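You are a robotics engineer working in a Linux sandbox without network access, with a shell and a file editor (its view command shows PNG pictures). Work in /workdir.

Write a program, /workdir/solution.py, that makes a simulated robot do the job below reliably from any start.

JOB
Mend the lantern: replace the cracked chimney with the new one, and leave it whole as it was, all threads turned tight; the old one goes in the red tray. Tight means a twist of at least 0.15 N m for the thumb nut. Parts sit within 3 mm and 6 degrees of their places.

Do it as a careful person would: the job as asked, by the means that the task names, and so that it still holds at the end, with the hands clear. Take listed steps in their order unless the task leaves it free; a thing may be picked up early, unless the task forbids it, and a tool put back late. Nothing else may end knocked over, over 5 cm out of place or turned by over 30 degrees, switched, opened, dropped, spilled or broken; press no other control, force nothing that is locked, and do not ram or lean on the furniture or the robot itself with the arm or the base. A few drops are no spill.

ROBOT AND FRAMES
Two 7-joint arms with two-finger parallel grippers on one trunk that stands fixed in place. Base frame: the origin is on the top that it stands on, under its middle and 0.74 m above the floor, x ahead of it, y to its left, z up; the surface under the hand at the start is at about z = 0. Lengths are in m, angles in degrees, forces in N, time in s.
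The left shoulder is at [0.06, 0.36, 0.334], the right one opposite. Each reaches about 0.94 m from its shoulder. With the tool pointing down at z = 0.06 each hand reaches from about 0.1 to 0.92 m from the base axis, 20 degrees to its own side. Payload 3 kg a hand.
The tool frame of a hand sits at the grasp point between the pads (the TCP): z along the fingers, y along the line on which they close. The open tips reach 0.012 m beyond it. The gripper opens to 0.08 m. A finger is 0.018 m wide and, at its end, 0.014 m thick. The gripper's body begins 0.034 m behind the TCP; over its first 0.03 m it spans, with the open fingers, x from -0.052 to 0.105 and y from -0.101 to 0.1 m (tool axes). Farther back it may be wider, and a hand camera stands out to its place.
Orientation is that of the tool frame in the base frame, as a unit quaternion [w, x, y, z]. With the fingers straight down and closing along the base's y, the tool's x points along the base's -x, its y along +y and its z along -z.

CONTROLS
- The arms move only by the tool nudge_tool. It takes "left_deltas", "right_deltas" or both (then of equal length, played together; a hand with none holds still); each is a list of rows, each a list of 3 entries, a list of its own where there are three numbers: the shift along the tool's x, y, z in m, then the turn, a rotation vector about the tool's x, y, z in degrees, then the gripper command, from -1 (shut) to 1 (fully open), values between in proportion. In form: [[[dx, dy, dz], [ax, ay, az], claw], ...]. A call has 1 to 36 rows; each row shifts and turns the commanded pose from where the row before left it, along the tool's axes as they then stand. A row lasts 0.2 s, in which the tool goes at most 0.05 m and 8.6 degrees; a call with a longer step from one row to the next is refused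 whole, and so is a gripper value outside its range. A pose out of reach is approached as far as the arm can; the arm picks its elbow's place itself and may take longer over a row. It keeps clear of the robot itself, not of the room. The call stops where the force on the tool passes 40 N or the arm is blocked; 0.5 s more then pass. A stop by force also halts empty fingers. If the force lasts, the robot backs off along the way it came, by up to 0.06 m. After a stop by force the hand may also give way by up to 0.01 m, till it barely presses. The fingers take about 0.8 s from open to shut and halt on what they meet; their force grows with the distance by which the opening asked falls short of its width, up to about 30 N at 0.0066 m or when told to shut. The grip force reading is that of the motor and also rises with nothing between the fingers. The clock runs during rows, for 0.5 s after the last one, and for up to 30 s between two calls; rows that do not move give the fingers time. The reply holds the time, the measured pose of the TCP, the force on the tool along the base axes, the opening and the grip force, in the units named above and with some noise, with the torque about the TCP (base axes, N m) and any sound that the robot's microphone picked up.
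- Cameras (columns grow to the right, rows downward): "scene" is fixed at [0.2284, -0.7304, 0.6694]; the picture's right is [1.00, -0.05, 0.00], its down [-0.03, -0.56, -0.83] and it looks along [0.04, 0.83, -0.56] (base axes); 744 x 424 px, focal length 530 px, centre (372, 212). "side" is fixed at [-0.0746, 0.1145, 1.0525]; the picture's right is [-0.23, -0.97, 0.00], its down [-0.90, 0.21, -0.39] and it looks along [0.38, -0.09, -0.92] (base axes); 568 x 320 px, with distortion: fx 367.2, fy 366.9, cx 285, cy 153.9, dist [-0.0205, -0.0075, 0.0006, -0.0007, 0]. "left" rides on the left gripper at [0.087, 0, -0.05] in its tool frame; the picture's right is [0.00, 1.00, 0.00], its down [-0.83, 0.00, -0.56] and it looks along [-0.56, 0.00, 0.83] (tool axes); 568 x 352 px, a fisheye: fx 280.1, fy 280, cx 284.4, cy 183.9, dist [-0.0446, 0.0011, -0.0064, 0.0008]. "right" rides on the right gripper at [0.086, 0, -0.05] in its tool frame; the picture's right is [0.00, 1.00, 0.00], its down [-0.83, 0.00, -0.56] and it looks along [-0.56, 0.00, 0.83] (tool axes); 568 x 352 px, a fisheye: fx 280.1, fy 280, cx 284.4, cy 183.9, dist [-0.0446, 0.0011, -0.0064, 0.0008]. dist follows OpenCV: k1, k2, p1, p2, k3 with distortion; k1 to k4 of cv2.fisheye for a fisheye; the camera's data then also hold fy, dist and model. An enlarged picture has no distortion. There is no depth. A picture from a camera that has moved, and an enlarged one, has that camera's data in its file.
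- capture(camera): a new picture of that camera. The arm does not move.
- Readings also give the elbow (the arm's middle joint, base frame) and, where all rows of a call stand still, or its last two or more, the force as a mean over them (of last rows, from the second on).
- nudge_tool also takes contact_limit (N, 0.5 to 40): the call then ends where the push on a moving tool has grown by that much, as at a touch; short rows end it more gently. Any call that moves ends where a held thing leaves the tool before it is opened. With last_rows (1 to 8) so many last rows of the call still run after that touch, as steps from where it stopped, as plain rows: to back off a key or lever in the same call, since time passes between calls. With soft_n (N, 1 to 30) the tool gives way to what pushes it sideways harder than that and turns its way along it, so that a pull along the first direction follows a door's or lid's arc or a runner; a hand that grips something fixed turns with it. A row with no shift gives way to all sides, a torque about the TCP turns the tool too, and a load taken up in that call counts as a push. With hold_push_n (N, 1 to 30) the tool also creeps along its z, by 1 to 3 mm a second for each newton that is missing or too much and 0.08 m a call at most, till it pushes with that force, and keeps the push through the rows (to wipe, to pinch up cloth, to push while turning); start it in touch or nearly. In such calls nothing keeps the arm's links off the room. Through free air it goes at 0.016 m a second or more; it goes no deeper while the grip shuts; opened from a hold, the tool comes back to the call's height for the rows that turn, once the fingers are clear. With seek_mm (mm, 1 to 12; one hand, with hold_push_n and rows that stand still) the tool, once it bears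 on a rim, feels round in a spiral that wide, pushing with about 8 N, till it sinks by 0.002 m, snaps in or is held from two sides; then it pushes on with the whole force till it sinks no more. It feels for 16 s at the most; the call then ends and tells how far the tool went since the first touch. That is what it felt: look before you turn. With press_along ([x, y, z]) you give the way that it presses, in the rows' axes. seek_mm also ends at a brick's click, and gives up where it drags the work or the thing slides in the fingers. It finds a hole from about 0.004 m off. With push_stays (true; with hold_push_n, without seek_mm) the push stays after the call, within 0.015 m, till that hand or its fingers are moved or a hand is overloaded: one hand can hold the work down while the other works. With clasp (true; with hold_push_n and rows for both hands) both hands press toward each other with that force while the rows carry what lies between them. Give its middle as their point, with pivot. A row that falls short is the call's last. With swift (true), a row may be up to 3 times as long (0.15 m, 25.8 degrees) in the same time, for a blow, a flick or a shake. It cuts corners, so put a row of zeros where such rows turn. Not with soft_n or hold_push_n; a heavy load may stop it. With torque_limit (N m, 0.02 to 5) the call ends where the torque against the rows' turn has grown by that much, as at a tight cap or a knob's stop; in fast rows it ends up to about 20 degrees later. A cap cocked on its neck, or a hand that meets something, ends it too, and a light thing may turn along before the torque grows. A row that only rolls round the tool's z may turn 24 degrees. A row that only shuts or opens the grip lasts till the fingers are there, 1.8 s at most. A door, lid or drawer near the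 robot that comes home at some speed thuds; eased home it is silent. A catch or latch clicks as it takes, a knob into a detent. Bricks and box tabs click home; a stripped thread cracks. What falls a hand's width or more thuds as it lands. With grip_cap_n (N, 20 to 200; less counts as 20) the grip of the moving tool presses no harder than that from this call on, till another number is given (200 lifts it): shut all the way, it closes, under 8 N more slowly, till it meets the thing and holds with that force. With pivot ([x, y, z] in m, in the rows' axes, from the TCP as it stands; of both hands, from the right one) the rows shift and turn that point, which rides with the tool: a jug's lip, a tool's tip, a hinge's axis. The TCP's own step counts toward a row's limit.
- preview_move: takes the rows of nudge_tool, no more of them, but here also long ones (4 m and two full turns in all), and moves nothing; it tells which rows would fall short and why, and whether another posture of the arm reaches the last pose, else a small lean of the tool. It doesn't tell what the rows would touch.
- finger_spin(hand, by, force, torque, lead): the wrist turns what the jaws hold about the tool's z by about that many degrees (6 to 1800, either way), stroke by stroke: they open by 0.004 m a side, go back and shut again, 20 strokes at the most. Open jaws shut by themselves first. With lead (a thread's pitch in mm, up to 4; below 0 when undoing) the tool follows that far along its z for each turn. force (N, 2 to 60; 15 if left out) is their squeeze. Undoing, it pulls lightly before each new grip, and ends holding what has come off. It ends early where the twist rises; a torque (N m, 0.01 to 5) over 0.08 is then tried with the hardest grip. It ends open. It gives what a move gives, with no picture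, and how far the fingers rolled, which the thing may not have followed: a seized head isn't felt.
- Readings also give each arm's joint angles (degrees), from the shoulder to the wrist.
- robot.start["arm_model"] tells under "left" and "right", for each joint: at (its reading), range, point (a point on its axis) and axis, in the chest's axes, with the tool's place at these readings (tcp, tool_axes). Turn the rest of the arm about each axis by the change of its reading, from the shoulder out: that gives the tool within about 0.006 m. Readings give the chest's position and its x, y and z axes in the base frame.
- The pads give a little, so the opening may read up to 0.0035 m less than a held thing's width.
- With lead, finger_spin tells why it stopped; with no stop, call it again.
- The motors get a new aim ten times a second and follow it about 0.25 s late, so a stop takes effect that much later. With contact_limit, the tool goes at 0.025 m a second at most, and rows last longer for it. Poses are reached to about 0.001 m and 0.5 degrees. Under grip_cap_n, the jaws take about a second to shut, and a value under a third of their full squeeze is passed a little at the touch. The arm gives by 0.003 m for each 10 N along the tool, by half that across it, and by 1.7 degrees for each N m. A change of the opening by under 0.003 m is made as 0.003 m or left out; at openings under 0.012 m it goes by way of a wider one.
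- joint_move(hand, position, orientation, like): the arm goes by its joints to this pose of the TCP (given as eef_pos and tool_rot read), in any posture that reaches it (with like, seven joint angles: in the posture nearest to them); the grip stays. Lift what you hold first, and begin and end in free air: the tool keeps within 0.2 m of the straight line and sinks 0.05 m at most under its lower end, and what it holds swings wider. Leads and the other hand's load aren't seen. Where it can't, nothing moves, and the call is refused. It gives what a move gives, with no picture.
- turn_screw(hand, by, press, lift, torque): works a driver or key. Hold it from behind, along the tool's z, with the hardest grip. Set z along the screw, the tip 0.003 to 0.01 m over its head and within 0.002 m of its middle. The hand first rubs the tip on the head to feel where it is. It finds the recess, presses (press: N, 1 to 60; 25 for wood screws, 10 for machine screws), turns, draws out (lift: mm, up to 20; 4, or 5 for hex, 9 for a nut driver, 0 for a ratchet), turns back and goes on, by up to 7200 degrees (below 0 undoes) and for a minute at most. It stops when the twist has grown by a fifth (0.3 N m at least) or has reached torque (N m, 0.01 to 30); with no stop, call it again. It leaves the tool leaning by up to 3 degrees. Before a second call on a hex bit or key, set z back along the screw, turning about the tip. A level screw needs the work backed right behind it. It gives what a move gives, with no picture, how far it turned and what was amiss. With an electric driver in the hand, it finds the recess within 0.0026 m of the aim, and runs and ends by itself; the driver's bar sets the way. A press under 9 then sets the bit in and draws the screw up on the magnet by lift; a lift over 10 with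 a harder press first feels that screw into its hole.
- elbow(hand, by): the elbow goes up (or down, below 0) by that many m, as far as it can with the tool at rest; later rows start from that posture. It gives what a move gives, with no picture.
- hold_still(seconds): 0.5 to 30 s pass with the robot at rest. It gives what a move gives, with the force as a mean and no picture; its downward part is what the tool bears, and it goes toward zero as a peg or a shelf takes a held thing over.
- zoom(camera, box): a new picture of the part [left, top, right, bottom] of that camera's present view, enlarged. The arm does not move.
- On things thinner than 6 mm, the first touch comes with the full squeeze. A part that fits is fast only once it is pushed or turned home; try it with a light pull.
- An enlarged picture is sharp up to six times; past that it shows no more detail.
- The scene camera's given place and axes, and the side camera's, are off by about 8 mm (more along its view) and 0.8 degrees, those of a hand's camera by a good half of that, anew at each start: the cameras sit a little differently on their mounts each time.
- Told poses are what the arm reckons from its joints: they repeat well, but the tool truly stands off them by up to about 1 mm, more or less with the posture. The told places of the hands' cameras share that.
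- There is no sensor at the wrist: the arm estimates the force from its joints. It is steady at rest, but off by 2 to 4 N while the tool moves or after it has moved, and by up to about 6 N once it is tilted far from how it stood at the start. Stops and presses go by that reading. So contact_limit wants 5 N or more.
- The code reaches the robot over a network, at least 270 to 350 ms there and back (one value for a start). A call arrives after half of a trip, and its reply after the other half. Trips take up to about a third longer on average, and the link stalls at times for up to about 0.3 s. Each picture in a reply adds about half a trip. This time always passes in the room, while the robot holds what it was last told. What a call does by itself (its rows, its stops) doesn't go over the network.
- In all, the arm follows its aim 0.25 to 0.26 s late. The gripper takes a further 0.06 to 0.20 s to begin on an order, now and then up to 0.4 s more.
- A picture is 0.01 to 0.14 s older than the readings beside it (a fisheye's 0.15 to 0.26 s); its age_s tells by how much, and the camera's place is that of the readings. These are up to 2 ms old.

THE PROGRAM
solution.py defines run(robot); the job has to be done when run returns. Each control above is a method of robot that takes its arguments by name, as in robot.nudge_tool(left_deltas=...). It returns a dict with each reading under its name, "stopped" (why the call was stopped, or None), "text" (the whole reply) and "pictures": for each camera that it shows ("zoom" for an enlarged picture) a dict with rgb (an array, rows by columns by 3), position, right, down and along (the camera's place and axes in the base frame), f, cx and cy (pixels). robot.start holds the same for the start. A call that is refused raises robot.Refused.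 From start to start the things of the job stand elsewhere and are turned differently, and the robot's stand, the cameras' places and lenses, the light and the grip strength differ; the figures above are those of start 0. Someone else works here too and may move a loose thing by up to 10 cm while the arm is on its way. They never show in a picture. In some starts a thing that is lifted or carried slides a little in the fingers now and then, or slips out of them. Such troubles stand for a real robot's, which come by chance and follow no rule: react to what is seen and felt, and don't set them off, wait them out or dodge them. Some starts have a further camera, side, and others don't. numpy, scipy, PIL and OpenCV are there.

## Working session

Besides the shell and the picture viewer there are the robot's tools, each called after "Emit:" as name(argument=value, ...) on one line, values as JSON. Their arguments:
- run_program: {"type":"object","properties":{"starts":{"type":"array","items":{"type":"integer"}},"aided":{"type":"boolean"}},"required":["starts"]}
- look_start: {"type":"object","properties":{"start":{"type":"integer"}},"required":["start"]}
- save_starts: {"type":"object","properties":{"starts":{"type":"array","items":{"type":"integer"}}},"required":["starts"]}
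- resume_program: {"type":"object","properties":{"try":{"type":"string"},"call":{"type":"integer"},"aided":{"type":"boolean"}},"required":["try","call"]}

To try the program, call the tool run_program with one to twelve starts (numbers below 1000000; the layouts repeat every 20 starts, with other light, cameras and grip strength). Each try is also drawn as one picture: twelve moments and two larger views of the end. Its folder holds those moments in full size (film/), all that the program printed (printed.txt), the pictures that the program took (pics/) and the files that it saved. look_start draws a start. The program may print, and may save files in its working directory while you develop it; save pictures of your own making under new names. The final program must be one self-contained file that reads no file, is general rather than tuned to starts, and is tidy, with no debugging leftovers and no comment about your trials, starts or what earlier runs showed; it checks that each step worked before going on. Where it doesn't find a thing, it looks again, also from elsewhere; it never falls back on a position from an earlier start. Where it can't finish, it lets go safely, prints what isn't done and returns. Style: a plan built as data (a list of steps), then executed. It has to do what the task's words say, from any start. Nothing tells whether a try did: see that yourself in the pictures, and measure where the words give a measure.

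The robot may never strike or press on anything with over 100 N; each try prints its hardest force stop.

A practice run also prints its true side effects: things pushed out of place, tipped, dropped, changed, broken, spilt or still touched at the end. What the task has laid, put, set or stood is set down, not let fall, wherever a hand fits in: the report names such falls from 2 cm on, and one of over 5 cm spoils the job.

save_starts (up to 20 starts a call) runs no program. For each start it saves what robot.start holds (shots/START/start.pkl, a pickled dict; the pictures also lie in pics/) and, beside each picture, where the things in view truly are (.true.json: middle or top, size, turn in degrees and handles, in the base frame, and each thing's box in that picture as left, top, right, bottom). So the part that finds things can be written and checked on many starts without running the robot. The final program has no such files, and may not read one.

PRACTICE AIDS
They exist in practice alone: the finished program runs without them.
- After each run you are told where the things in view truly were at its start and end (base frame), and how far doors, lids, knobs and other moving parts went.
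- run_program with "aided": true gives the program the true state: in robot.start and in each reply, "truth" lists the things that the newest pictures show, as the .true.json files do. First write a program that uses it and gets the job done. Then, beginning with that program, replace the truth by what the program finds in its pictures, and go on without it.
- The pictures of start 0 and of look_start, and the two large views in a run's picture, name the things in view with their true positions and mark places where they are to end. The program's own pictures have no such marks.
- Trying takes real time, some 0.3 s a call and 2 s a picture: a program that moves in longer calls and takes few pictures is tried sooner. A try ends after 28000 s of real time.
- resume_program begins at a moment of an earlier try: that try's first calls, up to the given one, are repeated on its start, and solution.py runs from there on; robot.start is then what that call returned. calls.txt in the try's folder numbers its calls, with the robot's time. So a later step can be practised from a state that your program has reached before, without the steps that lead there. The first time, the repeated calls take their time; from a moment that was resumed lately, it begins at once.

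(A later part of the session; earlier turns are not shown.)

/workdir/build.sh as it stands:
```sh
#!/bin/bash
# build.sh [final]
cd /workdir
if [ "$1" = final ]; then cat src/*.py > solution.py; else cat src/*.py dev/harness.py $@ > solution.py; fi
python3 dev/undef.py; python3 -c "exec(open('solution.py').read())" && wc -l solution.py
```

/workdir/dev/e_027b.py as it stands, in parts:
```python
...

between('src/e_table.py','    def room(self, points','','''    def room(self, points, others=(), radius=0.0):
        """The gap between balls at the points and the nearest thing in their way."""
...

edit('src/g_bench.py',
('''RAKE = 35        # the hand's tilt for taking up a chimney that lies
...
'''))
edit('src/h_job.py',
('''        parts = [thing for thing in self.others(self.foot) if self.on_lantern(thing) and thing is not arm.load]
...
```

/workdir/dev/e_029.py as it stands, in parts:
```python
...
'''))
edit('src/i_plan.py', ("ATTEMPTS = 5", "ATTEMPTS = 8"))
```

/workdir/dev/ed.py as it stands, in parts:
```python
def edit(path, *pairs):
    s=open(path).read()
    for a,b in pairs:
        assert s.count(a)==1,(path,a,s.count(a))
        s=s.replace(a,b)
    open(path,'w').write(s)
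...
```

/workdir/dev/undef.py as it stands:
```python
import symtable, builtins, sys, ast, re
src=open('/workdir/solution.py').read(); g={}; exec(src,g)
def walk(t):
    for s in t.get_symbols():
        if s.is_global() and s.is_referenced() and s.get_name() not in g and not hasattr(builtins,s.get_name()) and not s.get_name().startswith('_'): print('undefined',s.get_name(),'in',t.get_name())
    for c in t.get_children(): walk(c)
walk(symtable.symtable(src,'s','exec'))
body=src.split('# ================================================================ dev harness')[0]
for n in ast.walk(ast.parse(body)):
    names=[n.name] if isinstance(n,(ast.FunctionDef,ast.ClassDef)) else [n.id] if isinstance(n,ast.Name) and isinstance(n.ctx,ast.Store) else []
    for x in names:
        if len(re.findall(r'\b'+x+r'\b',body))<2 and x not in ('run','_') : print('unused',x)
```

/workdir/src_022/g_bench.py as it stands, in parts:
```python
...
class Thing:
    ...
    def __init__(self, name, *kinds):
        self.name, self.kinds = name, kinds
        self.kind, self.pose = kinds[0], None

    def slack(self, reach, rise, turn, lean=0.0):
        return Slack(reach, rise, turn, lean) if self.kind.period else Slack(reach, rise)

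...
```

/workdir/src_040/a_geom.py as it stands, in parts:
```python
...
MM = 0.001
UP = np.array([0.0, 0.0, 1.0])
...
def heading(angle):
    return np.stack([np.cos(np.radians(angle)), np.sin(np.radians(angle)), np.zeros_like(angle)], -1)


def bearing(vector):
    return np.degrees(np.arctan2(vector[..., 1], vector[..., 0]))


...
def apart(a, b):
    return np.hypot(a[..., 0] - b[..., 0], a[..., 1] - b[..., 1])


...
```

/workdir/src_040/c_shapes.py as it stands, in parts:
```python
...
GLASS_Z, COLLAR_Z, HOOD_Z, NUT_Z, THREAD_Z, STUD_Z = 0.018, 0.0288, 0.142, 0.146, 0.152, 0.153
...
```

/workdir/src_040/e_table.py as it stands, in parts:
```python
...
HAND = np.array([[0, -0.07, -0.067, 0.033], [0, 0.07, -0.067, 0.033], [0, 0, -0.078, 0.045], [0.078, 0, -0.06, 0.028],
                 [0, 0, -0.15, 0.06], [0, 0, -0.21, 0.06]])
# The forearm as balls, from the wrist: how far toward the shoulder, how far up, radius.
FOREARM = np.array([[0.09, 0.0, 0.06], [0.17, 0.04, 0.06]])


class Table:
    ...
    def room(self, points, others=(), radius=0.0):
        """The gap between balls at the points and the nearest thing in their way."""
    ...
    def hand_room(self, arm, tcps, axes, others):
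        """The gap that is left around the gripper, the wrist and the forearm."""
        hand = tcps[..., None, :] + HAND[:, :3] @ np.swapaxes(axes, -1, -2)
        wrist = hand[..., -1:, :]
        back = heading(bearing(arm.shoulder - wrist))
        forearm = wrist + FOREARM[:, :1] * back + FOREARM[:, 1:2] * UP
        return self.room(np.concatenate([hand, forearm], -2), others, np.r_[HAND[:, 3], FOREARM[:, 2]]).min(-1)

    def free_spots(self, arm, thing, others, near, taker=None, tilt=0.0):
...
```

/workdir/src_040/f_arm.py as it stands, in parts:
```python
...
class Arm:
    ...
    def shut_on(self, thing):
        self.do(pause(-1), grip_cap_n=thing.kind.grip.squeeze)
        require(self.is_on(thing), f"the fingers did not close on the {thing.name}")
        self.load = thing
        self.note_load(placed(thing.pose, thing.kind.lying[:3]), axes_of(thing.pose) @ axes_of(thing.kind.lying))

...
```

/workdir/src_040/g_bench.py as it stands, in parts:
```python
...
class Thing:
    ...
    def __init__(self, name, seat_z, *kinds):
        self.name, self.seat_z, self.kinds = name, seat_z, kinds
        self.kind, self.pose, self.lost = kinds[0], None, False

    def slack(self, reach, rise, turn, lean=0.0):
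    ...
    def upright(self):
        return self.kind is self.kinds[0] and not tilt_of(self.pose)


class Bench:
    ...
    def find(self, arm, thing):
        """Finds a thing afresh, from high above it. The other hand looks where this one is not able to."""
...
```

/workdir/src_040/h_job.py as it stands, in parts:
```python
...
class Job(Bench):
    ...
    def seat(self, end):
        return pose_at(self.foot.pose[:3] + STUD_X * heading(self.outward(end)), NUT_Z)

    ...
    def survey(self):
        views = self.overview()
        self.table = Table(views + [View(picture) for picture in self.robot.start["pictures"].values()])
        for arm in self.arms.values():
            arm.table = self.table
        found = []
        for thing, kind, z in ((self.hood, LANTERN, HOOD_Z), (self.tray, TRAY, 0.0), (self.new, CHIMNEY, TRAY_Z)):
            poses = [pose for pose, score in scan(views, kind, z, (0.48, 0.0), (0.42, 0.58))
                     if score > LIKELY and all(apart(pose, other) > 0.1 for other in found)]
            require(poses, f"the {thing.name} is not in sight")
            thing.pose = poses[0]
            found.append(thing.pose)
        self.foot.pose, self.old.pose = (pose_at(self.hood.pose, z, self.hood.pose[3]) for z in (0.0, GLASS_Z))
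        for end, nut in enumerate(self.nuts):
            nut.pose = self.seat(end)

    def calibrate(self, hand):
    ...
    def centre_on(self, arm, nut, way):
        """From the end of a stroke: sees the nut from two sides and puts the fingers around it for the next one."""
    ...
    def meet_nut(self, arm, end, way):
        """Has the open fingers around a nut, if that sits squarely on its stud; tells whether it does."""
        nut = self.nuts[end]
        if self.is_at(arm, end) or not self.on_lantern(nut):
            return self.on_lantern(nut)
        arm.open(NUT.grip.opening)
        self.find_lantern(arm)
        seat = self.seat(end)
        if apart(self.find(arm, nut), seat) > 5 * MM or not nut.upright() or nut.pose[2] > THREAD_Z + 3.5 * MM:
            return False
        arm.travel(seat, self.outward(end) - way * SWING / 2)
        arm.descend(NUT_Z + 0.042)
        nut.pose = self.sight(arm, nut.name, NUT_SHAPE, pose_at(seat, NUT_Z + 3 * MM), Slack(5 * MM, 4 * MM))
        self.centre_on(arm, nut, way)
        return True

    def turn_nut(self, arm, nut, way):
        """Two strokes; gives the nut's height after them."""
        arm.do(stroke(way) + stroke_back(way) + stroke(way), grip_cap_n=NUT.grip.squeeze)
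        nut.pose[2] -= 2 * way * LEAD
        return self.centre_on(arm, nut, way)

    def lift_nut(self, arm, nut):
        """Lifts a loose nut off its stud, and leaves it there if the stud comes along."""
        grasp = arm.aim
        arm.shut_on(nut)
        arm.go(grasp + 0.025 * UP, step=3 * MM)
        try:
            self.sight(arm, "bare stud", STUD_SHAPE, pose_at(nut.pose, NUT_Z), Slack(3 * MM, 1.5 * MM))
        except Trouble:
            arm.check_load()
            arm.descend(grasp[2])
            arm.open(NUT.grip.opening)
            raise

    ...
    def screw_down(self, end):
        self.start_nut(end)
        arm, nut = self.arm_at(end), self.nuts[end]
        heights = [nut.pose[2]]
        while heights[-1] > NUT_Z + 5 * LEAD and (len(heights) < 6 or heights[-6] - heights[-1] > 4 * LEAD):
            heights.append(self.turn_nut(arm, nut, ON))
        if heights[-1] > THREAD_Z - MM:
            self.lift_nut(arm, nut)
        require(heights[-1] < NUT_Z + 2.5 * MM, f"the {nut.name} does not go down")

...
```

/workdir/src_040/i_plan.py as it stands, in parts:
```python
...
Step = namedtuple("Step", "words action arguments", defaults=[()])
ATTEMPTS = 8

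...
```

View /workdir/v/a.png

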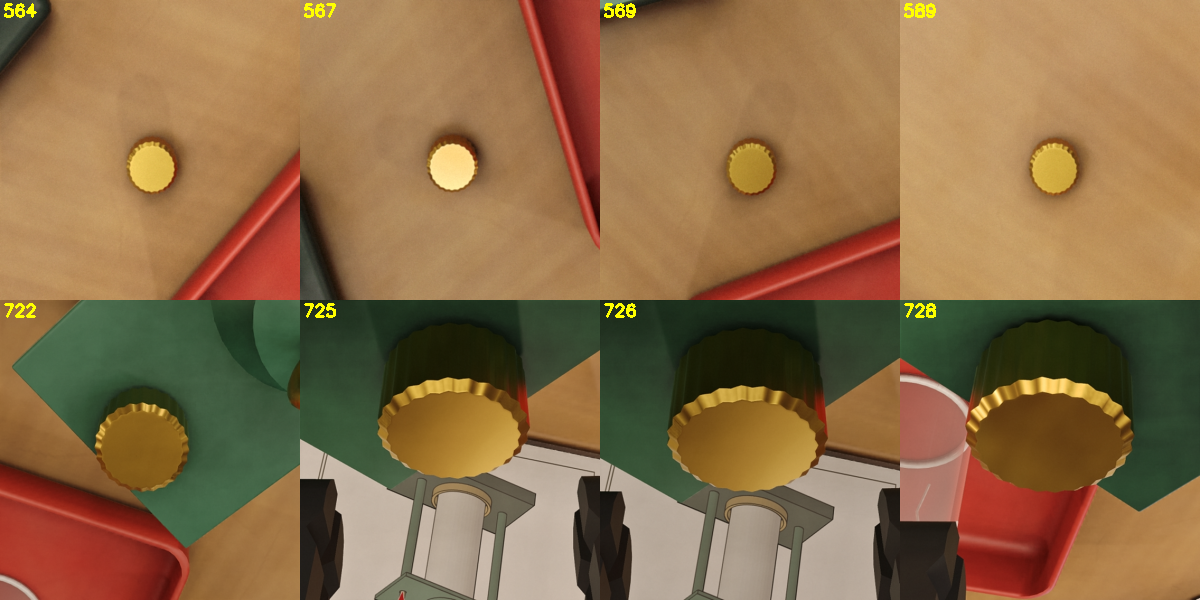

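```bash
cd /workdir && sed -n 484,507p runs/040_start94/calls.txt | awk '{printf "%s:%s:%s ",$1,$2,substr($4,1,4)}'; cp solution.py v/final_040.py; cat > solution.py <<'E'
def run(robot):
    s = robot.start
    print({k: v for k, v in s.items() if k.startswith(('right_', 'left_eef', 'stopped'))})
    for c in ('scene', 'side', 'left'):
        try: robot.capture(camera=c)
        except robot.Refused: pass
E
```

```text
484:1070.5:nudg 485:1070.8:prev 486:1075.3:nudg 487:1075.7:zoom 488:1077.1:nudg 489:1089.3:nudg 490:1090.4:nudg 491:1092.8:nudg 492:1094.0:nudg 493:1095.8:nudg 494:1098.1:nudg 495:1099.6:nudg 496:1103.4:join 497:1107.1:nudg 498:1111.3:nudg 499:1111.6:zoom 500:1117.5:nudg 501:1117.9:prev 502:1122.7:nudg 503:1134.8:nudg 504:1136.3:nudg 505:1138.5:nudg 506:1141.4:join 507:1144.5:nudg 
```

Emit:
resume_program(try="040_start94", call=504, aided=true)

```text
start 94: the program ran to its end; ended at 1138 s after 3 calls; force stops 0; side effects: lant hood is still touched; picture: runs/041_start94/film.png
truly, at the start (base frame, m): lantern foot middle [0.459, 0.113, 0.077], turned 146.0 degrees; new chimney middle [0.195, -0.018, 0.067], turned -173.0 degrees; lantern hood middle [0.459, 0.113, 0.179], turned 146.0 degrees; thumb nut middle [0.505, 0.081, 0.153], turned 146.0 degrees; thumb nut middle [0.412, 0.144, 0.153], turned 146.0 degrees; cracked chimney middle [0.459, 0.113, 0.08], turned 146.0 degrees; red tray top [0.742, 0.04, 0.005], turned 159.0 degrees; lantern leaflet middle [0.38, -0.245, 0.133], turned 177.0 degrees; red tray middle [0.742, 0.04, 0.015], turned 159.0 degrees
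truly, at the end (base frame, m): lantern foot middle [0.462, 0.115, 0.077], turned 150.0 degrees; new chimney middle [0.462, 0.115, 0.08], turned -19.0 degrees; lantern hood middle [0.462, 0.117, 0.179], turned 150.0 degrees; thumb nut middle [0.609, 0.071, 0.007], turned 68.0 degrees; thumb nut middle [0.413, 0.142, 0.154], turned 148.0 degrees; cracked chimney middle [0.742, 0.037, 0.067], turned 145.0 degrees; red tray top [0.742, 0.04, 0.005], turned 159.0 degrees; red tray middle [0.742, 0.04, 0.015], turned 159.0 degrees; lantern leaflet middle [0.38, -0.245, 0.133], turned 177.0 degrees; spares tray middle [0.221, 0.016, 0.006], turned -173.0 degrees
{'stopped': 'stopped in row 2 (right hand): the arm was blocked (forearm on something outside); the commanded pose is now the measured one', 'left_eef_pos': [0.3604, 0.4994, 0.4499], 'right_eef_pos': [0.6178, 0.0728, 0.0426], 'right_tool_rot': [-0.014, 0.877, -0.481, 0.003], 'right_ft_force': [2.5, 0.3, 0.1], 'right_wrist_torque': [-0.15, 0.16, -0.11], 'right_finger_gap': 0.0323, 'right_finger_force': 0.1, 'right_joint angles': [43.6, 49.7, -6.9, 88.5, 8.5, 40.6, -89.7], 'right_elbow': [0.28, -0.1642, 0.476], 'stopped in row 2 (right hand)': 'the arm was blocked (forearm on something outside); the commanded pose is now the measured one'}
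```

```bash
cd /workdir && cp v/final_040.py solution.py && md5sum solution.py && ls runs/041_start94/pics/*.png | tail -4 && python3 - <<'E'
import cv2,glob,numpy as np
fs=sorted(glob.glob('/workdir/runs/041_start94/pics/*.png'))[-3:]
ims=[cv2.imread(f) for f in fs]; ims=[cv2.resize(i,(int(i.shape[1]*330/i.shape[0]),330)) for i in ims]
cv2.imwrite('/workdir/v/a.png',np.hstack(ims[:2] if len(ims)>2 else ims))
E
```

```text
4aa3b2ddcb50138466367559bbf98dc2  solution.py
runs/041_start94/pics/560_scene.png
runs/041_start94/pics/561_side.png
runs/041_start94/pics/562_left.png
```

View /workdir/v/a.png

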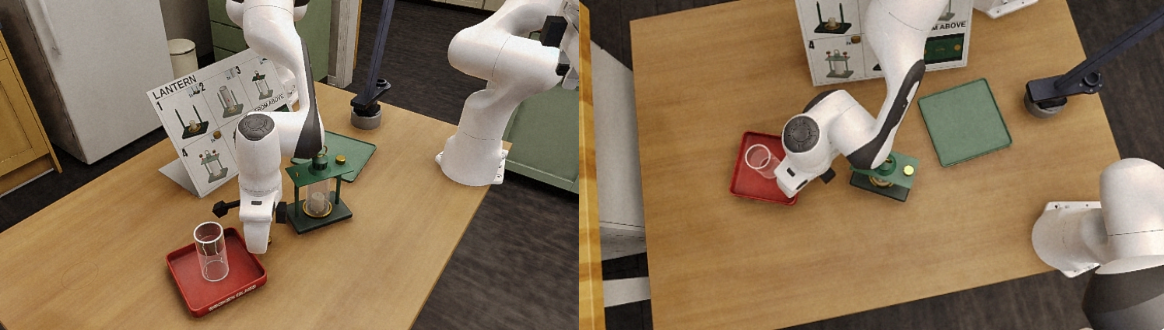

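```bash
cd /workdir && python3 - <<'E'
import cv2,glob,numpy as np
fs=['runs/040_start94/pics/000_side.png','runs/040_start94/pics/000_scene.png','start0/pics/000_side.png',sorted(glob.glob('runs/040_start94/film/*'))[4]]
ims=[cv2.resize(cv2.imread(f),(568,322)) for f in fs]
cv2.imwrite('v/a.png',np.vstack([np.hstack(ims[:2]),np.hstack(ims[2:])]))
E
```

```text
(no output)
```

View /workdir/v/a.png

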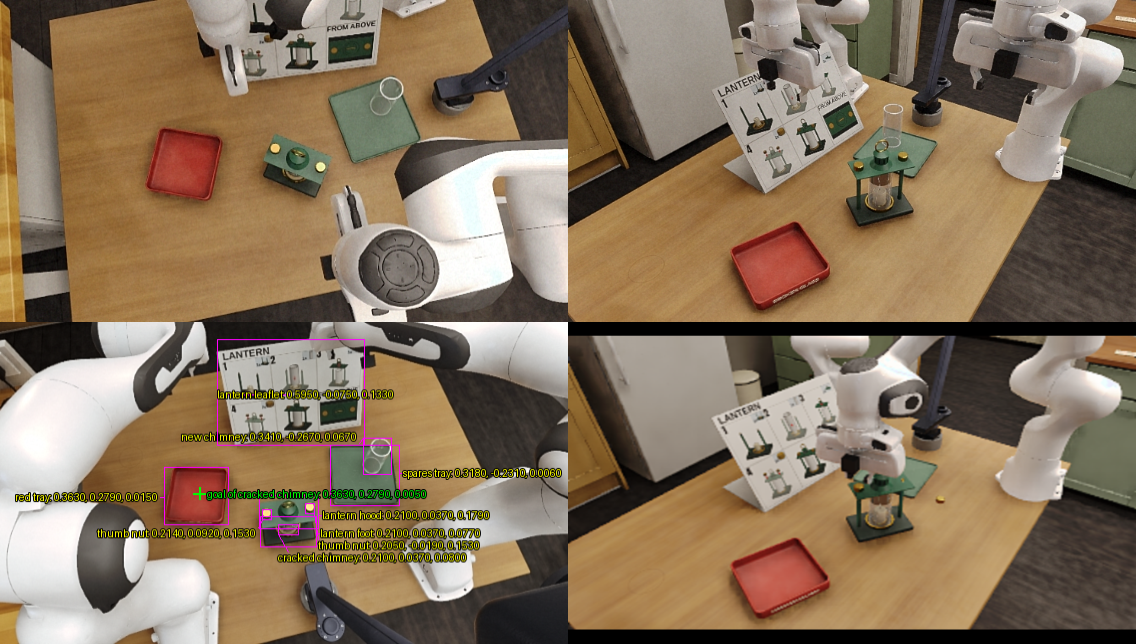

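```bash
cd /workdir && python3 - <<'E'
import sys; sys.path.insert(0,'dev')
from ed import edit
edit('src/e_table.py',
 ('''# The forearm as balls, from the wrist: how far toward the shoulder, how far up, radius.
FOREARM = np.array([[0.09, 0.0, 0.06], [0.17, 0.04, 0.06]])
''','''# The forearm as balls, from the wrist: how far toward the shoulder, toward the other arm and up; radius.
FOREARM = np.array([[0.09, 0.0, 0.0, 0.06], [0.17, 0.0, 0.04, 0.06], [0.09, 0.08, 0.0, 0.05]])
'''),
 ('''        back = heading(bearing(arm.shoulder - wrist))
        forearm = wrist + FOREARM[:, :1] * back + FOREARM[:, 1:2] * UP
        return self.room(np.concatenate([hand, forearm], -2), others, np.r_[HAND[:, 3], FOREARM[:, 2]]).min(-1)
''','''        back, inward = (heading(bearing(arm.shoulder - wrist) + turn) for turn in (0, 90 * arm.side))
        forearm = wrist + FOREARM[:, :1] * back + FOREARM[:, 1:2] * inward + FOREARM[:, 2:3] * UP
        return self.room(np.concatenate([hand, forearm], -2), others, np.r_[HAND[:, 3], FOREARM[:, 3]]).min(-1)
'''))
edit('src/g_bench.py',
 ('''        self.kind, self.pose, self.lost = kinds[0], None, False
''','''        self.kind, self.pose = kinds[0], None
        self.lost = False      # whether it has left the fingers and not been seen since
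        self.screwed = False   # whether a thread holds it in its place
'''))
edit('src/h_job.py',
 ('''            nut.pose = self.seat(end)
''','''            nut.pose, nut.screwed = self.seat(end), True
'''),
 ('''        if apart(self.find(arm, nut), seat) > 5 * MM or not nut.upright() or nut.pose[2] > THREAD_Z + 3.5 * MM:
            return False
''','''        if not nut.screwed:
            pose = self.find(arm, nut)
            if apart(pose, seat) > 5 * MM or not nut.upright() or pose[2] > THREAD_Z + 3.5 * MM:
                return False
'''),
 ('''        return self.centre_on(arm, nut, way)

    def lift_nut''','''        height = self.centre_on(arm, nut, way)
        nut.screwed = height < THREAD_Z - MM
        return height

    def lift_nut'''),
 ('''        grasp = arm.aim
        arm.shut_on(nut)
''','''        grasp, nut.screwed = arm.aim, False
        arm.shut_on(nut)
'''),
 ('''        if heights[-1] > THREAD_Z - MM:
            self.lift_nut(arm, nut)
''','''        if heights[-1] > THREAD_Z - MM:
            self.lift_nut(arm, nut)
'''))
edit('src/i_plan.py',('ATTEMPTS = 8','ATTEMPTS = 12'))
E
grep -n "FOREARM" src/*.py dev/*.py | cut -c1-90; sed -n '/def meet_nut/,/def unscrew/p' src/h_job.py; ./build.sh && rm -rf src_042 && cp -r src src_042
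```

```text
src/e_table.py:10:FOREARM = np.array([[0.09, 0.0, 0.0, 0.06], [0.17, 0.0, 0.04, 0.06], [0.
src/e_table.py:62:        forearm = wrist + FOREARM[:, :1] * back + FOREARM[:, 1:2] * inwa
src/e_table.py:63:        return self.room(np.concatenate([hand, forearm], -2), others, np
dev/e_027b.py:31:        forearm = wrist + FOREARM[:, :1] * back + FOREARM[:, 1:2] * UP
dev/e_027b.py:32:        return self.room(np.concatenate([hand, forearm], -2), others, np.
dev/e_027b.py:62:FOREARM = np.array([[0.09, 0.0, 0.06], [0.17, 0.04, 0.06], [0.25, 0.1, 0.
dev/o2.py:13:        axes=tool_axes(way.yaw); hand=way.point+HAND[:,:3]@axes.T; wrist=hand
dev/o3.py:10:            axes=tool_axes(way.yaw,way.tilt); hand=way.point+HAND[:,:3]@axes.
    def meet_nut(self, arm, end, way):
        """Has the open fingers around a nut, if that sits squarely on its stud; tells whether it does."""
        nut = self.nuts[end]
        if self.is_at(arm, end) or not self.on_lantern(nut):
            return self.on_lantern(nut)
        arm.open(NUT.grip.opening)
        self.find_lantern(arm)
        seat = self.seat(end)
        if not nut.screwed:
            pose = self.find(arm, nut)
            if apart(pose, seat) > 5 * MM or not nut.upright() or pose[2] > THREAD_Z + 3.5 * MM:
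                return False
        arm.travel(seat, self.outward(end) - way * SWING / 2)
        arm.descend(NUT_Z + 0.042)
        nut.pose = self.sight(arm, nut.name, NUT_SHAPE, pose_at(seat, NUT_Z + 3 * MM), Slack(5 * MM, 4 * MM))
        self.centre_on(arm, nut, way)
        return True

    def turn_nut(self, arm, nut, way):
        """Two strokes; gives the nut's height after them."""
        arm.do(stroke(way) + stroke_back(way) + stroke(way), grip_cap_n=NUT.grip.squeeze)
        nut.pose[2] -= 2 * way * LEAD
        height = self.centre_on(arm, nut, way)
        nut.screwed = height < THREAD_Z - MM
        return height

    def lift_nut(self, arm, nut):
        """Lifts a loose nut off its stud, and leaves it there if the stud comes along."""
        grasp, nut.screwed = arm.aim, False
        arm.shut_on(nut)
        arm.go(grasp + 0.025 * UP, step=3 * MM)
        try:
            self.sight(arm, "bare stud", STUD_SHAPE, pose_at(nut.pose, NUT_Z), Slack(3 * MM, 1.5 * MM))
        except Trouble:
            arm.check_load()
            arm.descend(grasp[2])
            arm.open(NUT.grip.opening)
            raise

    def unscrew(self, end):
undefined colour in top
undefined z in top
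undefined n in top
undefined v in top
1757 solution.py
```

```bash
cd /workdir && ./build.sh final && md5sum solution.py && cp solution.py v/final_042.py
```

```text
undefined colour in top
undefined z in top
1646 solution.py
9afc1717db8ec6f54473e73a245f7bb8  solution.py
```

Emit:
run_program(starts=[100,101,102,103,104,105,106,107,108,109,110,111])

```text
start 100: the program ran to its end; ended at 1341 s after 687 calls; force stops 0; side effects: none; picture: runs/042_start100/film.png
truly, at the start (base frame, m): lantern foot middle [0.21, 0.037, 0.077], turned -95.0 degrees; new chimney middle [0.341, -0.267, 0.067], turned -102.0 degrees; lantern hood middle [0.21, 0.037, 0.179], turned -95.0 degrees; thumb nut middle [0.214, 0.092, 0.153], turned -95.0 degrees; thumb nut middle [0.205, -0.019, 0.153], turned -95.0 degrees; cracked chimney middle [0.21, 0.037, 0.08], turned -95.0 degrees; red tray top [0.363, 0.279, 0.005], turned -105.0 degrees; lantern leaflet middle [0.595, -0.075, 0.133], turned -93.0 degrees; red tray middle [0.363, 0.279, 0.015], turned -105.0 degrees
truly, at the end (base frame, m): lantern foot middle [0.205, 0.035, 0.077], turned -101.0 degrees; new chimney middle [0.204, 0.035, 0.08], turned -53.0 degrees; lantern hood middle [0.204, 0.035, 0.179], turned -101.0 degrees; thumb nut middle [0.216, 0.09, 0.153], turned 160.0 degrees; thumb nut middle [0.193, -0.02, 0.153], turned -24.0 degrees; cracked chimney middle [0.365, 0.278, 0.067], turned -24.0 degrees; red tray top [0.363, 0.279, 0.005], turned -105.0 degrees; blender speed dial middle [0.497, 0.8, 0.27], turned to 0.0 degrees (shut 0.0, open 120.0); breakfast plate middle [0.345, 0.78, 0.196], turned 0.0 degrees; blender middle [0.59, 0.8, 0.26], turned -90.0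 degrees
truly, parts that move: blender speed dial turns from 0 (shut) to 120 (open) degrees: 0 at the start, 0 to 0 on the way, 0 at the end
put the hood back on: the fingers did not close on the hood
The second thumb nut bears 0.21 N m.
The first thumb nut bears 0.38 N m.
The lantern is mended.

start 101: the program ran to its end; ended at 1381 s after 687 calls; force stops 0; side effects: none; picture: runs/042_start101/film.png
truly, at the start (base frame, m): lantern foot middle [0.403, 0.015, 0.077], turned 72.0 degrees; new chimney middle [0.4, 0.274, 0.067], turned 94.0 degrees; lantern hood middle [0.403, 0.015, 0.179], turned 72.0 degrees; thumb nut middle [0.385, -0.039, 0.153], turned 72.0 degrees; thumb nut middle [0.42, 0.068, 0.153], turned 72.0 degrees; cracked chimney middle [0.403, 0.015, 0.08], turned 72.0 degrees; red tray top [0.415, -0.243, 0.005], turned 91.0 degrees; spares tray middle [0.432, 0.247, 0.006], turned 94.0 degrees; red tray middle [0.415, -0.243, 0.015], turned 91.0 degrees
truly, at the end (base frame, m): lantern foot middle [0.405, 0.016, 0.077], turned 72.0 degrees; new chimney middle [0.405, 0.015, 0.08], turned 81.0 degrees; lantern hood middle [0.406, 0.015, 0.179], turned 72.0 degrees; thumb nut middle [0.388, -0.037, 0.153], turned -39.0 degrees; thumb nut middle [0.423, 0.069, 0.153], turned -27.0 degrees; cracked chimney middle [0.417, -0.242, 0.067], turned 98.0 degrees; red tray top [0.415, -0.243, 0.005], turned 91.0 degrees; blender jug middle [0.16, -0.775, 0.438], turned 90.0 degrees; breakfast plate middle [0.405, -0.78, 0.196], turned -180.0 degrees; blender middle [0.16, -0.8, 0.26], turned 90.0 degrees; blender plug middle [0.017, -0.72, 0.28], turned 90.0 degrees
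lay the second thumb nut aside: the second thumb nut has left the fingers
start the first thumb nut on its stud: the fingers did not close on the first thumb nut
start the second thumb nut on its stud: the second thumb nut has left the fingers
The second thumb nut bears 0.42 N m.
The first thumb nut bears 0.38 N m.
The lantern is mended.

start 102: the program ran to its end; ended at 1304 s after 663 calls; force stops 0; side effects: none; picture: runs/042_start102/film.png
truly, at the start (base frame, m): lantern foot middle [0.575, -0.105, 0.077], turned 58.0 degrees; new chimney middle [0.396, 0.235, 0.067], turned 79.0 degrees; lantern hood middle [0.575, -0.105, 0.179], turned 58.0 degrees; thumb nut middle [0.545, -0.152, 0.153], turned 58.0 degrees; thumb nut middle [0.605, -0.058, 0.153], turned 58.0 degrees; cracked chimney middle [0.575, -0.105, 0.08], turned 58.0 degrees; red tray top [0.385, -0.3, 0.005], turned 87.0 degrees; red tray middle [0.385, -0.3, 0.015], turned 87.0 degrees; spares tray middle [0.42, 0.2, 0.006], turned 79.0 degrees
truly, at the end (base frame, m): lantern foot middle [0.574, -0.104, 0.077], turned 58.0 degrees; new chimney middle [0.575, -0.104, 0.08], turned 56.0 degrees; lantern hood middle [0.576, -0.104, 0.179], turned 58.0 degrees; thumb nut middle [0.545, -0.152, 0.153], turned -46.0 degrees; thumb nut middle [0.604, -0.057, 0.153], turned 135.0 degrees; cracked chimney middle [0.386, -0.299, 0.067], turned 21.0 degrees; red tray top [0.385, -0.3, 0.005], turned 87.0 degrees; blender speed dial middle [0.253, -0.85, 0.27], turned to 0.0 degrees (shut 0.0, open 120.0); breakfast plate middle [0.405, -0.83, 0.196], turned -180.0 degrees; blender middle [0.16, -0.85, 0.26], turned 90.0 degrees
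truly, parts that move: blender speed dial turns from 0 (shut) to 120 (open) degrees: 0 at the start, 0 to 0 on the way, 0 at the end
The second thumb nut bears 0.37 N m.
The first thumb nut bears 0.44 N m.
The lantern is mended.

start 103: the program ran to its end; ended at 1286 s after 662 calls; force stops 0; side effects: none; picture: runs/042_start103/film.png
truly, at the start (base frame, m): lantern foot middle [0.329, 0.024, 0.077], turned -88.0 degrees; new chimney middle [0.362, -0.263, 0.067], turned -97.0 degrees; lantern hood middle [0.329, 0.024, 0.179], turned -88.0 degrees; thumb nut middle [0.327, 0.08, 0.153], turned -88.0 degrees; thumb nut middle [0.331, -0.032, 0.153], turned -88.0 degrees; cracked chimney middle [0.329, 0.024, 0.08], turned -88.0 degrees; red tray top [0.31, 0.281, 0.005], turned -70.0 degrees; lantern leaflet middle [0.609, -0.003, 0.133], turned -76.0 degrees; red tray middle [0.31, 0.281, 0.015], turned -70.0 degrees
truly, at the end (base frame, m): lantern foot middle [0.33, 0.022, 0.077], turned -81.0 degrees; new chimney middle [0.331, 0.022, 0.08], turned -25.0 degrees; lantern hood middle [0.33, 0.023, 0.179], turned -81.0 degrees; thumb nut middle [0.321, 0.077, 0.153], turned -6.0 degrees; thumb nut middle [0.338, -0.033, 0.153], turned 177.0 degrees; cracked chimney middle [0.313, 0.282, 0.067], turned -101.0 degrees; red tray top [0.31, 0.281, 0.005], turned -70.0 degrees
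truly, parts that move: blender speed dial turns from 0 (shut) to 120 (open) degrees: 0 at the start, 0 to 0 on the way, 0 at the end
start the first thumb nut on its stud: the fingers did not close on the first thumb nut
The second thumb nut bears 0.28 N m.
The first thumb nut bears 0.28 N m.
The lantern is mended.

start 104: the program ran to its end; ended at 1331 s after 692 calls; force stops 0; side effects: none; picture: runs/042_start104/film.png
truly, at the start (base frame, m): lantern foot middle [0.308, 0.038, 0.077], turned -119.0 degrees; new chimney middle [0.308, -0.207, 0.067], turned -92.0 degrees; lantern hood middle [0.308, 0.038, 0.179], turned -119.0 degrees; thumb nut middle [0.335, 0.087, 0.153], turned -119.0 degrees; thumb nut middle [0.281, -0.011, 0.153], turned -119.0 degrees; cracked chimney middle [0.308, 0.038, 0.08], turned -119.0 degrees; red tray top [0.277, 0.324, 0.005], turned -85.0 degrees; lantern leaflet middle [0.529, 0.047, 0.133], turned -82.0 degrees; red tray middle [0.277, 0.324, 0.015], turned -85.0 degrees; blender plug middle [0.683, 0.77, 0.28], turned -90.0 degrees
truly, at the end (base frame, m): lantern foot middle [0.308, 0.04, 0.077], turned -116.0 degrees; new chimney middle [0.307, 0.04, 0.08], turned -132.0 degrees; lantern hood middle [0.308, 0.039, 0.179], turned -116.0 degrees; thumb nut middle [0.333, 0.09, 0.153], turned -39.0 degrees; thumb nut middle [0.283, -0.01, 0.153], turned -39.0 degrees; cracked chimney middle [0.28, 0.328, 0.067], turned -27.0 degrees; red tray top [0.277, 0.324, 0.005], turned -85.0 degrees; blender middle [0.54, 0.85, 0.26], turned -90.0 degrees
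truly, parts that move: blender speed dial turns from 0 (shut) to 120 (open) degrees: 0 at the start, 0 to 0 on the way, 0 at the end
The second thumb nut bears 0.30 N m.
The first thumb nut bears 0.24 N m.
The lantern is mended.

start 105: the program ran to its end; ended at 1596 s after 860 calls; force stops 0; side effects: none; picture: runs/042_start105/film.png
truly, at the start (base frame, m): lantern foot middle [0.471, 0.141, 0.077], turned 162.0 degrees; new chimney middle [0.172, -0.012, 0.067], turned -180.0 degrees; lantern hood middle [0.471, 0.141, 0.179], turned 162.0 degrees; thumb nut middle [0.524, 0.124, 0.153], turned 162.0 degrees; thumb nut middle [0.417, 0.159, 0.153], turned 162.0 degrees; cracked chimney middle [0.471, 0.141, 0.08], turned 162.0 degrees; red tray top [0.727, 0.002, 0.005], turned -173.0 degrees; lantern leaflet middle [0.383, -0.244, 0.133], turned -166.0 degrees
truly, at the end (base frame, m): lantern foot middle [0.469, 0.141, 0.077], turned 160.0 degrees; new chimney middle [0.469, 0.14, 0.08], turned -117.0 degrees; lantern hood middle [0.469, 0.141, 0.179], turned 160.0 degrees; thumb nut middle [0.522, 0.122, 0.153], turned -123.0 degrees; thumb nut middle [0.416, 0.16, 0.153], turned 56.0 degrees; cracked chimney middle [0.73, 0.006, 0.067], turned 109.0 degrees; red tray top [0.727, 0.002, 0.005], turned -173.0 degrees
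The second thumb nut bears 0.29 N m.
The first thumb nut bears 0.24 N m.
The lantern is mended.

start 106: the program ran to its end; ended at 1357 s after 704 calls; force stops 0; side effects: none; picture: runs/042_start106/film.png
truly, at the start (base frame, m): lantern foot middle [0.499, 0.107, 0.077], turned 156.0 degrees; new chimney middle [0.212, 0.004, 0.067], turned -157.0 degrees; lantern hood middle [0.499, 0.107, 0.179], turned 156.0 degrees; thumb nut middle [0.551, 0.085, 0.153], turned 156.0 degrees; thumb nut middle [0.448, 0.13, 0.153], turned 156.0 degrees; cracked chimney middle [0.499, 0.107, 0.08], turned 156.0 degrees; red tray top [0.716, 0.038, 0.005], turned -156.0 degrees; lantern leaflet middle [0.491, -0.239, 0.133], turned 174.0 degrees; red tray middle [0.716, 0.038, 0.015], turned -156.0 degrees
truly, at the end (base frame, m): lantern foot middle [0.5, 0.103, 0.077], turned 161.0 degrees; new chimney middle [0.501, 0.102, 0.08], turned -100.0 degrees; lantern hood middle [0.501, 0.103, 0.179], turned 161.0 degrees; thumb nut middle [0.553, 0.085, 0.153], turned -93.0 degrees; thumb nut middle [0.447, 0.121, 0.153], turned 144.0 degrees; cracked chimney middle [0.717, 0.035, 0.067], turned 145.0 degrees; red tray top [0.716, 0.038, 0.005], turned -156.0 degrees
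start the second thumb nut on its stud: the second thumb nut has left the fingers
start the second thumb nut on its stud: the second thumb nut has left the fingers
The second thumb nut bears 0.38 N m.
The first thumb nut bears 0.26 N m.
The lantern is mended.

start 107: the program ran to its end; ended at 1346 s after 656 calls; force stops 0; side effects: none; picture: runs/042_start107/film.png
truly, at the start (base frame, m): lantern foot middle [0.181, 0.045, 0.077], turned -89.0 degrees; new chimney middle [0.326, -0.31, 0.067], turned -105.0 degrees; lantern hood middle [0.181, 0.045, 0.179], turned -89.0 degrees; thumb nut middle [0.18, 0.101, 0.153], turned -89.0 degrees; thumb nut middle [0.182, -0.011, 0.153], turned -89.0 degrees; cracked chimney middle [0.181, 0.045, 0.08], turned -89.0 degrees; red tray top [0.323, 0.298, 0.005], turned -68.0 degrees; lantern leaflet middle [0.591, -0.017, 0.133], turned -86.0 degrees
truly, at the end (base frame, m): lantern foot middle [0.175, 0.042, 0.077], turned -93.0 degrees; new chimney middle [0.176, 0.042, 0.08], turned -121.0 degrees; lantern hood middle [0.176, 0.043, 0.179], turned -94.0 degrees; thumb nut middle [0.179, 0.098, 0.153], turned 160.0 degrees; thumb nut middle [0.172, -0.014, 0.153], turned -18.0 degrees; cracked chimney middle [0.323, 0.301, 0.067], turned -101.0 degrees; red tray top [0.323, 0.298, 0.005], turned -68.0 degrees; blender jug middle [0.59, 0.775, 0.438], turned -90.0 degrees; blender speed dial middle [0.497, 0.8, 0.27], turned to 0.0 degrees (shut 0.0, open 120.0); breakfast plate middle [0.345, 0.78, 0.196], turned 0.0 degrees; blender drive middle [0.59, 0.8, 0.332], turned to -0.0 degrees (shut 0.0, open 180.0); blender middle [0.59, 0.8, 0.26], turned -90.0 degrees
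truly, parts that move: blender speed dial turns from 0 (shut) to 120 (open) degrees: 0 at the start, 0 to 0 on the way, 0 at the end; blender drive turns from 0 (shut) to 180 (open) degrees: -0 at the start, -0 to -0 on the way, -0 at the end
The second thumb nut bears 0.44 N m.
The first thumb nut bears 0.37 N m.
The lantern is mended.

start 108: the program ran to its end; ended at 1684 s after 869 calls; force stops 0; side effects: none; picture: runs/042_start108/film.png
truly, at the start (base frame, m): lantern foot middle [0.246, 0.053, 0.077], turned -105.0 degrees; new chimney middle [0.342, -0.269, 0.067], turned -105.0 degrees; lantern hood middle [0.246, 0.053, 0.179], turned -105.0 degrees; thumb nut middle [0.26, 0.107, 0.153], turned -105.0 degrees; thumb nut middle [0.232, -0.001, 0.153], turned -105.0 degrees; cracked chimney middle [0.246, 0.053, 0.08], turned -105.0 degrees; red tray top [0.343, 0.265, 0.005], turned -94.0 degrees; lantern leaflet middle [0.599, -0.026, 0.133], turned -96.0 degrees; blender plug middle [0.733, 0.72, 0.28], turned -90.0 degrees; blender cord middle [0.704, 0.736, 0.205]; blender middle [0.59, 0.8, 0.26], turned -90.0 degrees; red tray middle [0.343, 0.265, 0.015], turned -94.0 degrees; spares tray middle [0.32, -0.232, 0.006], turned -105.0 degrees
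truly, at the end (base frame, m): lantern foot middle [0.242, 0.057, 0.077], turned -107.0 degrees; new chimney middle [0.243, 0.058, 0.08], turned -61.0 degrees; lantern hood middle [0.243, 0.058, 0.179], turned -107.0 degrees; thumb nut middle [0.259, 0.111, 0.153], turned -32.0 degrees; thumb nut middle [0.226, 0.004, 0.153], turned -31.0 degrees; cracked chimney middle [0.343, 0.265, 0.067], turned -30.0 degrees; red tray top [0.343, 0.265, 0.005], turned -94.0 degrees; breakfast plate middle [0.345, 0.78, 0.196], turned 0.0 degrees; blender middle [0.59, 0.8, 0.26], turned -90.0 degrees
truly, parts that move: blender speed dial turns from 0 (shut) to 120 (open) degrees: 0 at the start, 0 to 0 on the way, 0 at the end
unscrew the first thumb nut: the right arm was stopped: stopped in row 9 (right hand): the held thing left the tool; the commanded pose is now the measured one
put the hood back on: the fingers did not close on the hood
The second thumb nut bears 0.25 N m.
The first thumb nut bears 0.26 N m.
The lantern is mended.

start 109: the program ran to its end; ended at 1616 s after 781 calls; force stops 0; side effects: none; picture: runs/042_start109/film.png
truly, at the start (base frame, m): lantern foot middle [0.274, 0.017, 0.077], turned -82.0 degrees; new chimney middle [0.343, -0.227, 0.067], turned -74.0 degrees; lantern hood middle [0.274, 0.017, 0.179], turned -82.0 degrees; thumb nut middle [0.265, 0.073, 0.153], turned -82.0 degrees; thumb nut middle [0.282, -0.038, 0.153], turned -82.0 degrees; cracked chimney middle [0.274, 0.017, 0.08], turned -82.0 degrees; red tray top [0.349, 0.271, 0.005], turned -95.0 degrees; blender plug middle [0.733, 0.72, 0.28], turned -90.0 degrees; lantern leaflet middle [0.582, 0.096, 0.133], turned -95.0 degrees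; blender cord middle [0.704, 0.736, 0.205]
truly, at the end (base frame, m): lantern foot middle [0.269, 0.021, 0.077], turned -88.0 degrees; new chimney middle [0.269, 0.022, 0.08], turned -18.0 degrees; lantern hood middle [0.269, 0.021, 0.179], turned -88.0 degrees; thumb nut middle [0.267, 0.077, 0.153], turned -154.0 degrees; thumb nut middle [0.271, -0.035, 0.153], turned -11.0 degrees; cracked chimney middle [0.349, 0.269, 0.067], turned -27.0 degrees; red tray top [0.348, 0.269, 0.005], turned -96.0 degrees
lay the first thumb nut aside: the right arm was stopped: stopped in row 3 (right hand): the held thing left the tool; the commanded pose is now the measured one
lay the first thumb nut aside: the left arm was stopped: stopped in row 23 (left hand): the held thing left the tool; the commanded pose is now the measured one
start the first thumb nut on its stud: something is in the left hand's way
start the first thumb nut on its stud: the left arm was stopped: stopped in row 5 (left hand): the held thing left the tool; the commanded pose is now the measured one
The second thumb nut bears 0.31 N m.
The first thumb nut bears 0.27 N m.
The lantern is mended.

start 110: the program ran to its end; ended at 1435 s after 735 calls; force stops 0; side effects: none; picture: runs/042_start110/film.png
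truly, at the start (base frame, m): lantern foot middle [0.285, 0.014, 0.077], turned -114.0 degrees; new chimney middle [0.347, -0.29, 0.067], turned -70.0 degrees; lantern hood middle [0.285, 0.014, 0.179], turned -114.0 degrees; thumb nut middle [0.308, 0.065, 0.153], turned -114.0 degrees; thumb nut middle [0.262, -0.037, 0.153], turned -114.0 degrees; cracked chimney middle [0.285, 0.014, 0.08], turned -114.0 degrees; red tray top [0.309, 0.248, 0.005], turned -82.0 degrees; lantern leaflet middle [0.586, 0.022, 0.133], turned -85.0 degrees; red tray middle [0.309, 0.248, 0.015], turned -82.0 degrees; spares tray middle [0.308, -0.272, 0.006], turned -70.0 degrees
truly, at the end (base frame, m): lantern foot middle [0.284, 0.013, 0.077], turned -119.0 degrees; new chimney middle [0.282, 0.013, 0.08], turned -34.0 degrees; lantern hood middle [0.283, 0.013, 0.179], turned -120.0 degrees; thumb nut middle [0.311, 0.062, 0.153], turned -42.0 degrees; thumb nut middle [0.256, -0.036, 0.153], turned 139.0 degrees; cracked chimney middle [0.308, 0.252, 0.067], turned -101.0 degrees; red tray top [0.309, 0.248, 0.005], turned -82.0 degrees; blender speed dial middle [0.497, 0.8, 0.27], turned to 0.0 degrees (shut 0.0, open 120.0); breakfast plate middle [0.345, 0.78, 0.196], turned 0.0 degrees; blender middle [0.59, 0.8, 0.26], turned -90.0 degrees
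truly, parts that move: blender speed dial turns from 0 (shut) to 120 (open) degrees: 0 at the start, 0 to 0 on the way, 0 at the end
The second thumb nut bears 0.32 N m.
The first thumb nut bears 0.35 N m.
The lantern is mended.

start 111: the program ran to its end; ended at 1335 s after 658 calls; force stops 0; side effects: none; picture: runs/042_start111/film.png
truly, at the start (base frame, m): lantern foot middle [0.251, -0.019, 0.077], turned -43.0 degrees; new chimney middle [0.355, -0.307, 0.067], turned -98.0 degrees; lantern hood middle [0.251, -0.019, 0.179], turned -43.0 degrees; thumb nut middle [0.21, 0.019, 0.153], turned -43.0 degrees; thumb nut middle [0.292, -0.057, 0.153], turned -43.0 degrees; cracked chimney middle [0.251, -0.019, 0.08], turned -43.0 degrees; red tray top [0.309, 0.263, 0.005], turned -87.0 degrees; lantern leaflet middle [0.607, -0.017, 0.133], turned -87.0 degrees; red tray middle [0.309, 0.263, 0.015], turned -87.0 degrees; spares tray middle [0.33, -0.273, 0.006], turned -98.0 degrees
truly, at the end (base frame, m): lantern foot middle [0.25, -0.018, 0.077], turned -48.0 degrees; new chimney middle [0.25, -0.017, 0.08], turned -59.0 degrees; lantern hood middle [0.25, -0.017, 0.179], turned -48.0 degrees; thumb nut middle [0.213, 0.023, 0.153], turned -151.0 degrees; thumb nut middle [0.287, -0.06, 0.153], turned -155.0 degrees; cracked chimney middle [0.309, 0.266, 0.067], turned -32.0 degrees; red tray top [0.309, 0.263, 0.005], turned -87.0 degrees; blender jug middle [0.59, 0.775, 0.438], turned -90.0 degrees; blender speed dial middle [0.497, 0.8, 0.27], turned to 0.0 degrees (shut 0.0, open 120.0); breakfast plate middle [0.345, 0.78, 0.196], turned 0.0 degrees; blender middle [0.59, 0.8, 0.26], turned -90.0 degrees
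truly, parts that move: blender speed dial turns from 0 (shut) to 120 (open) degrees: 0 at the start, 0 to 0 on the way, 0 at the end
start the second thumb nut on its stud: the fingers did not close on the second thumb nut
The second thumb nut bears 0.47 N m.
The first thumb nut bears 0.23 N m.
The lantern is mended.
```

```bash
cd /workdir && md5sum solution.py v/final_042.py && python3 - <<'E'
import cv2,glob,numpy as np
ims=[]
for d in sorted(glob.glob('runs/042_start*')):
    im=cv2.resize(cv2.imread(sorted(glob.glob(d+'/film/*'))[-1]),(400,228),interpolation=cv2.INTER_AREA); cv2.putText(im,d[-3:],(4,18),0,0.6,(0,255,255),2); ims.append(im)
cv2.imwrite('v/a.png',np.vstack([np.hstack(ims[i:i+4]) for i in range(0,12,4)]))
E
```

```text
9afc1717db8ec6f54473e73a245f7bb8  solution.py
9afc1717db8ec6f54473e73a245f7bb8  v/final_042.py
```

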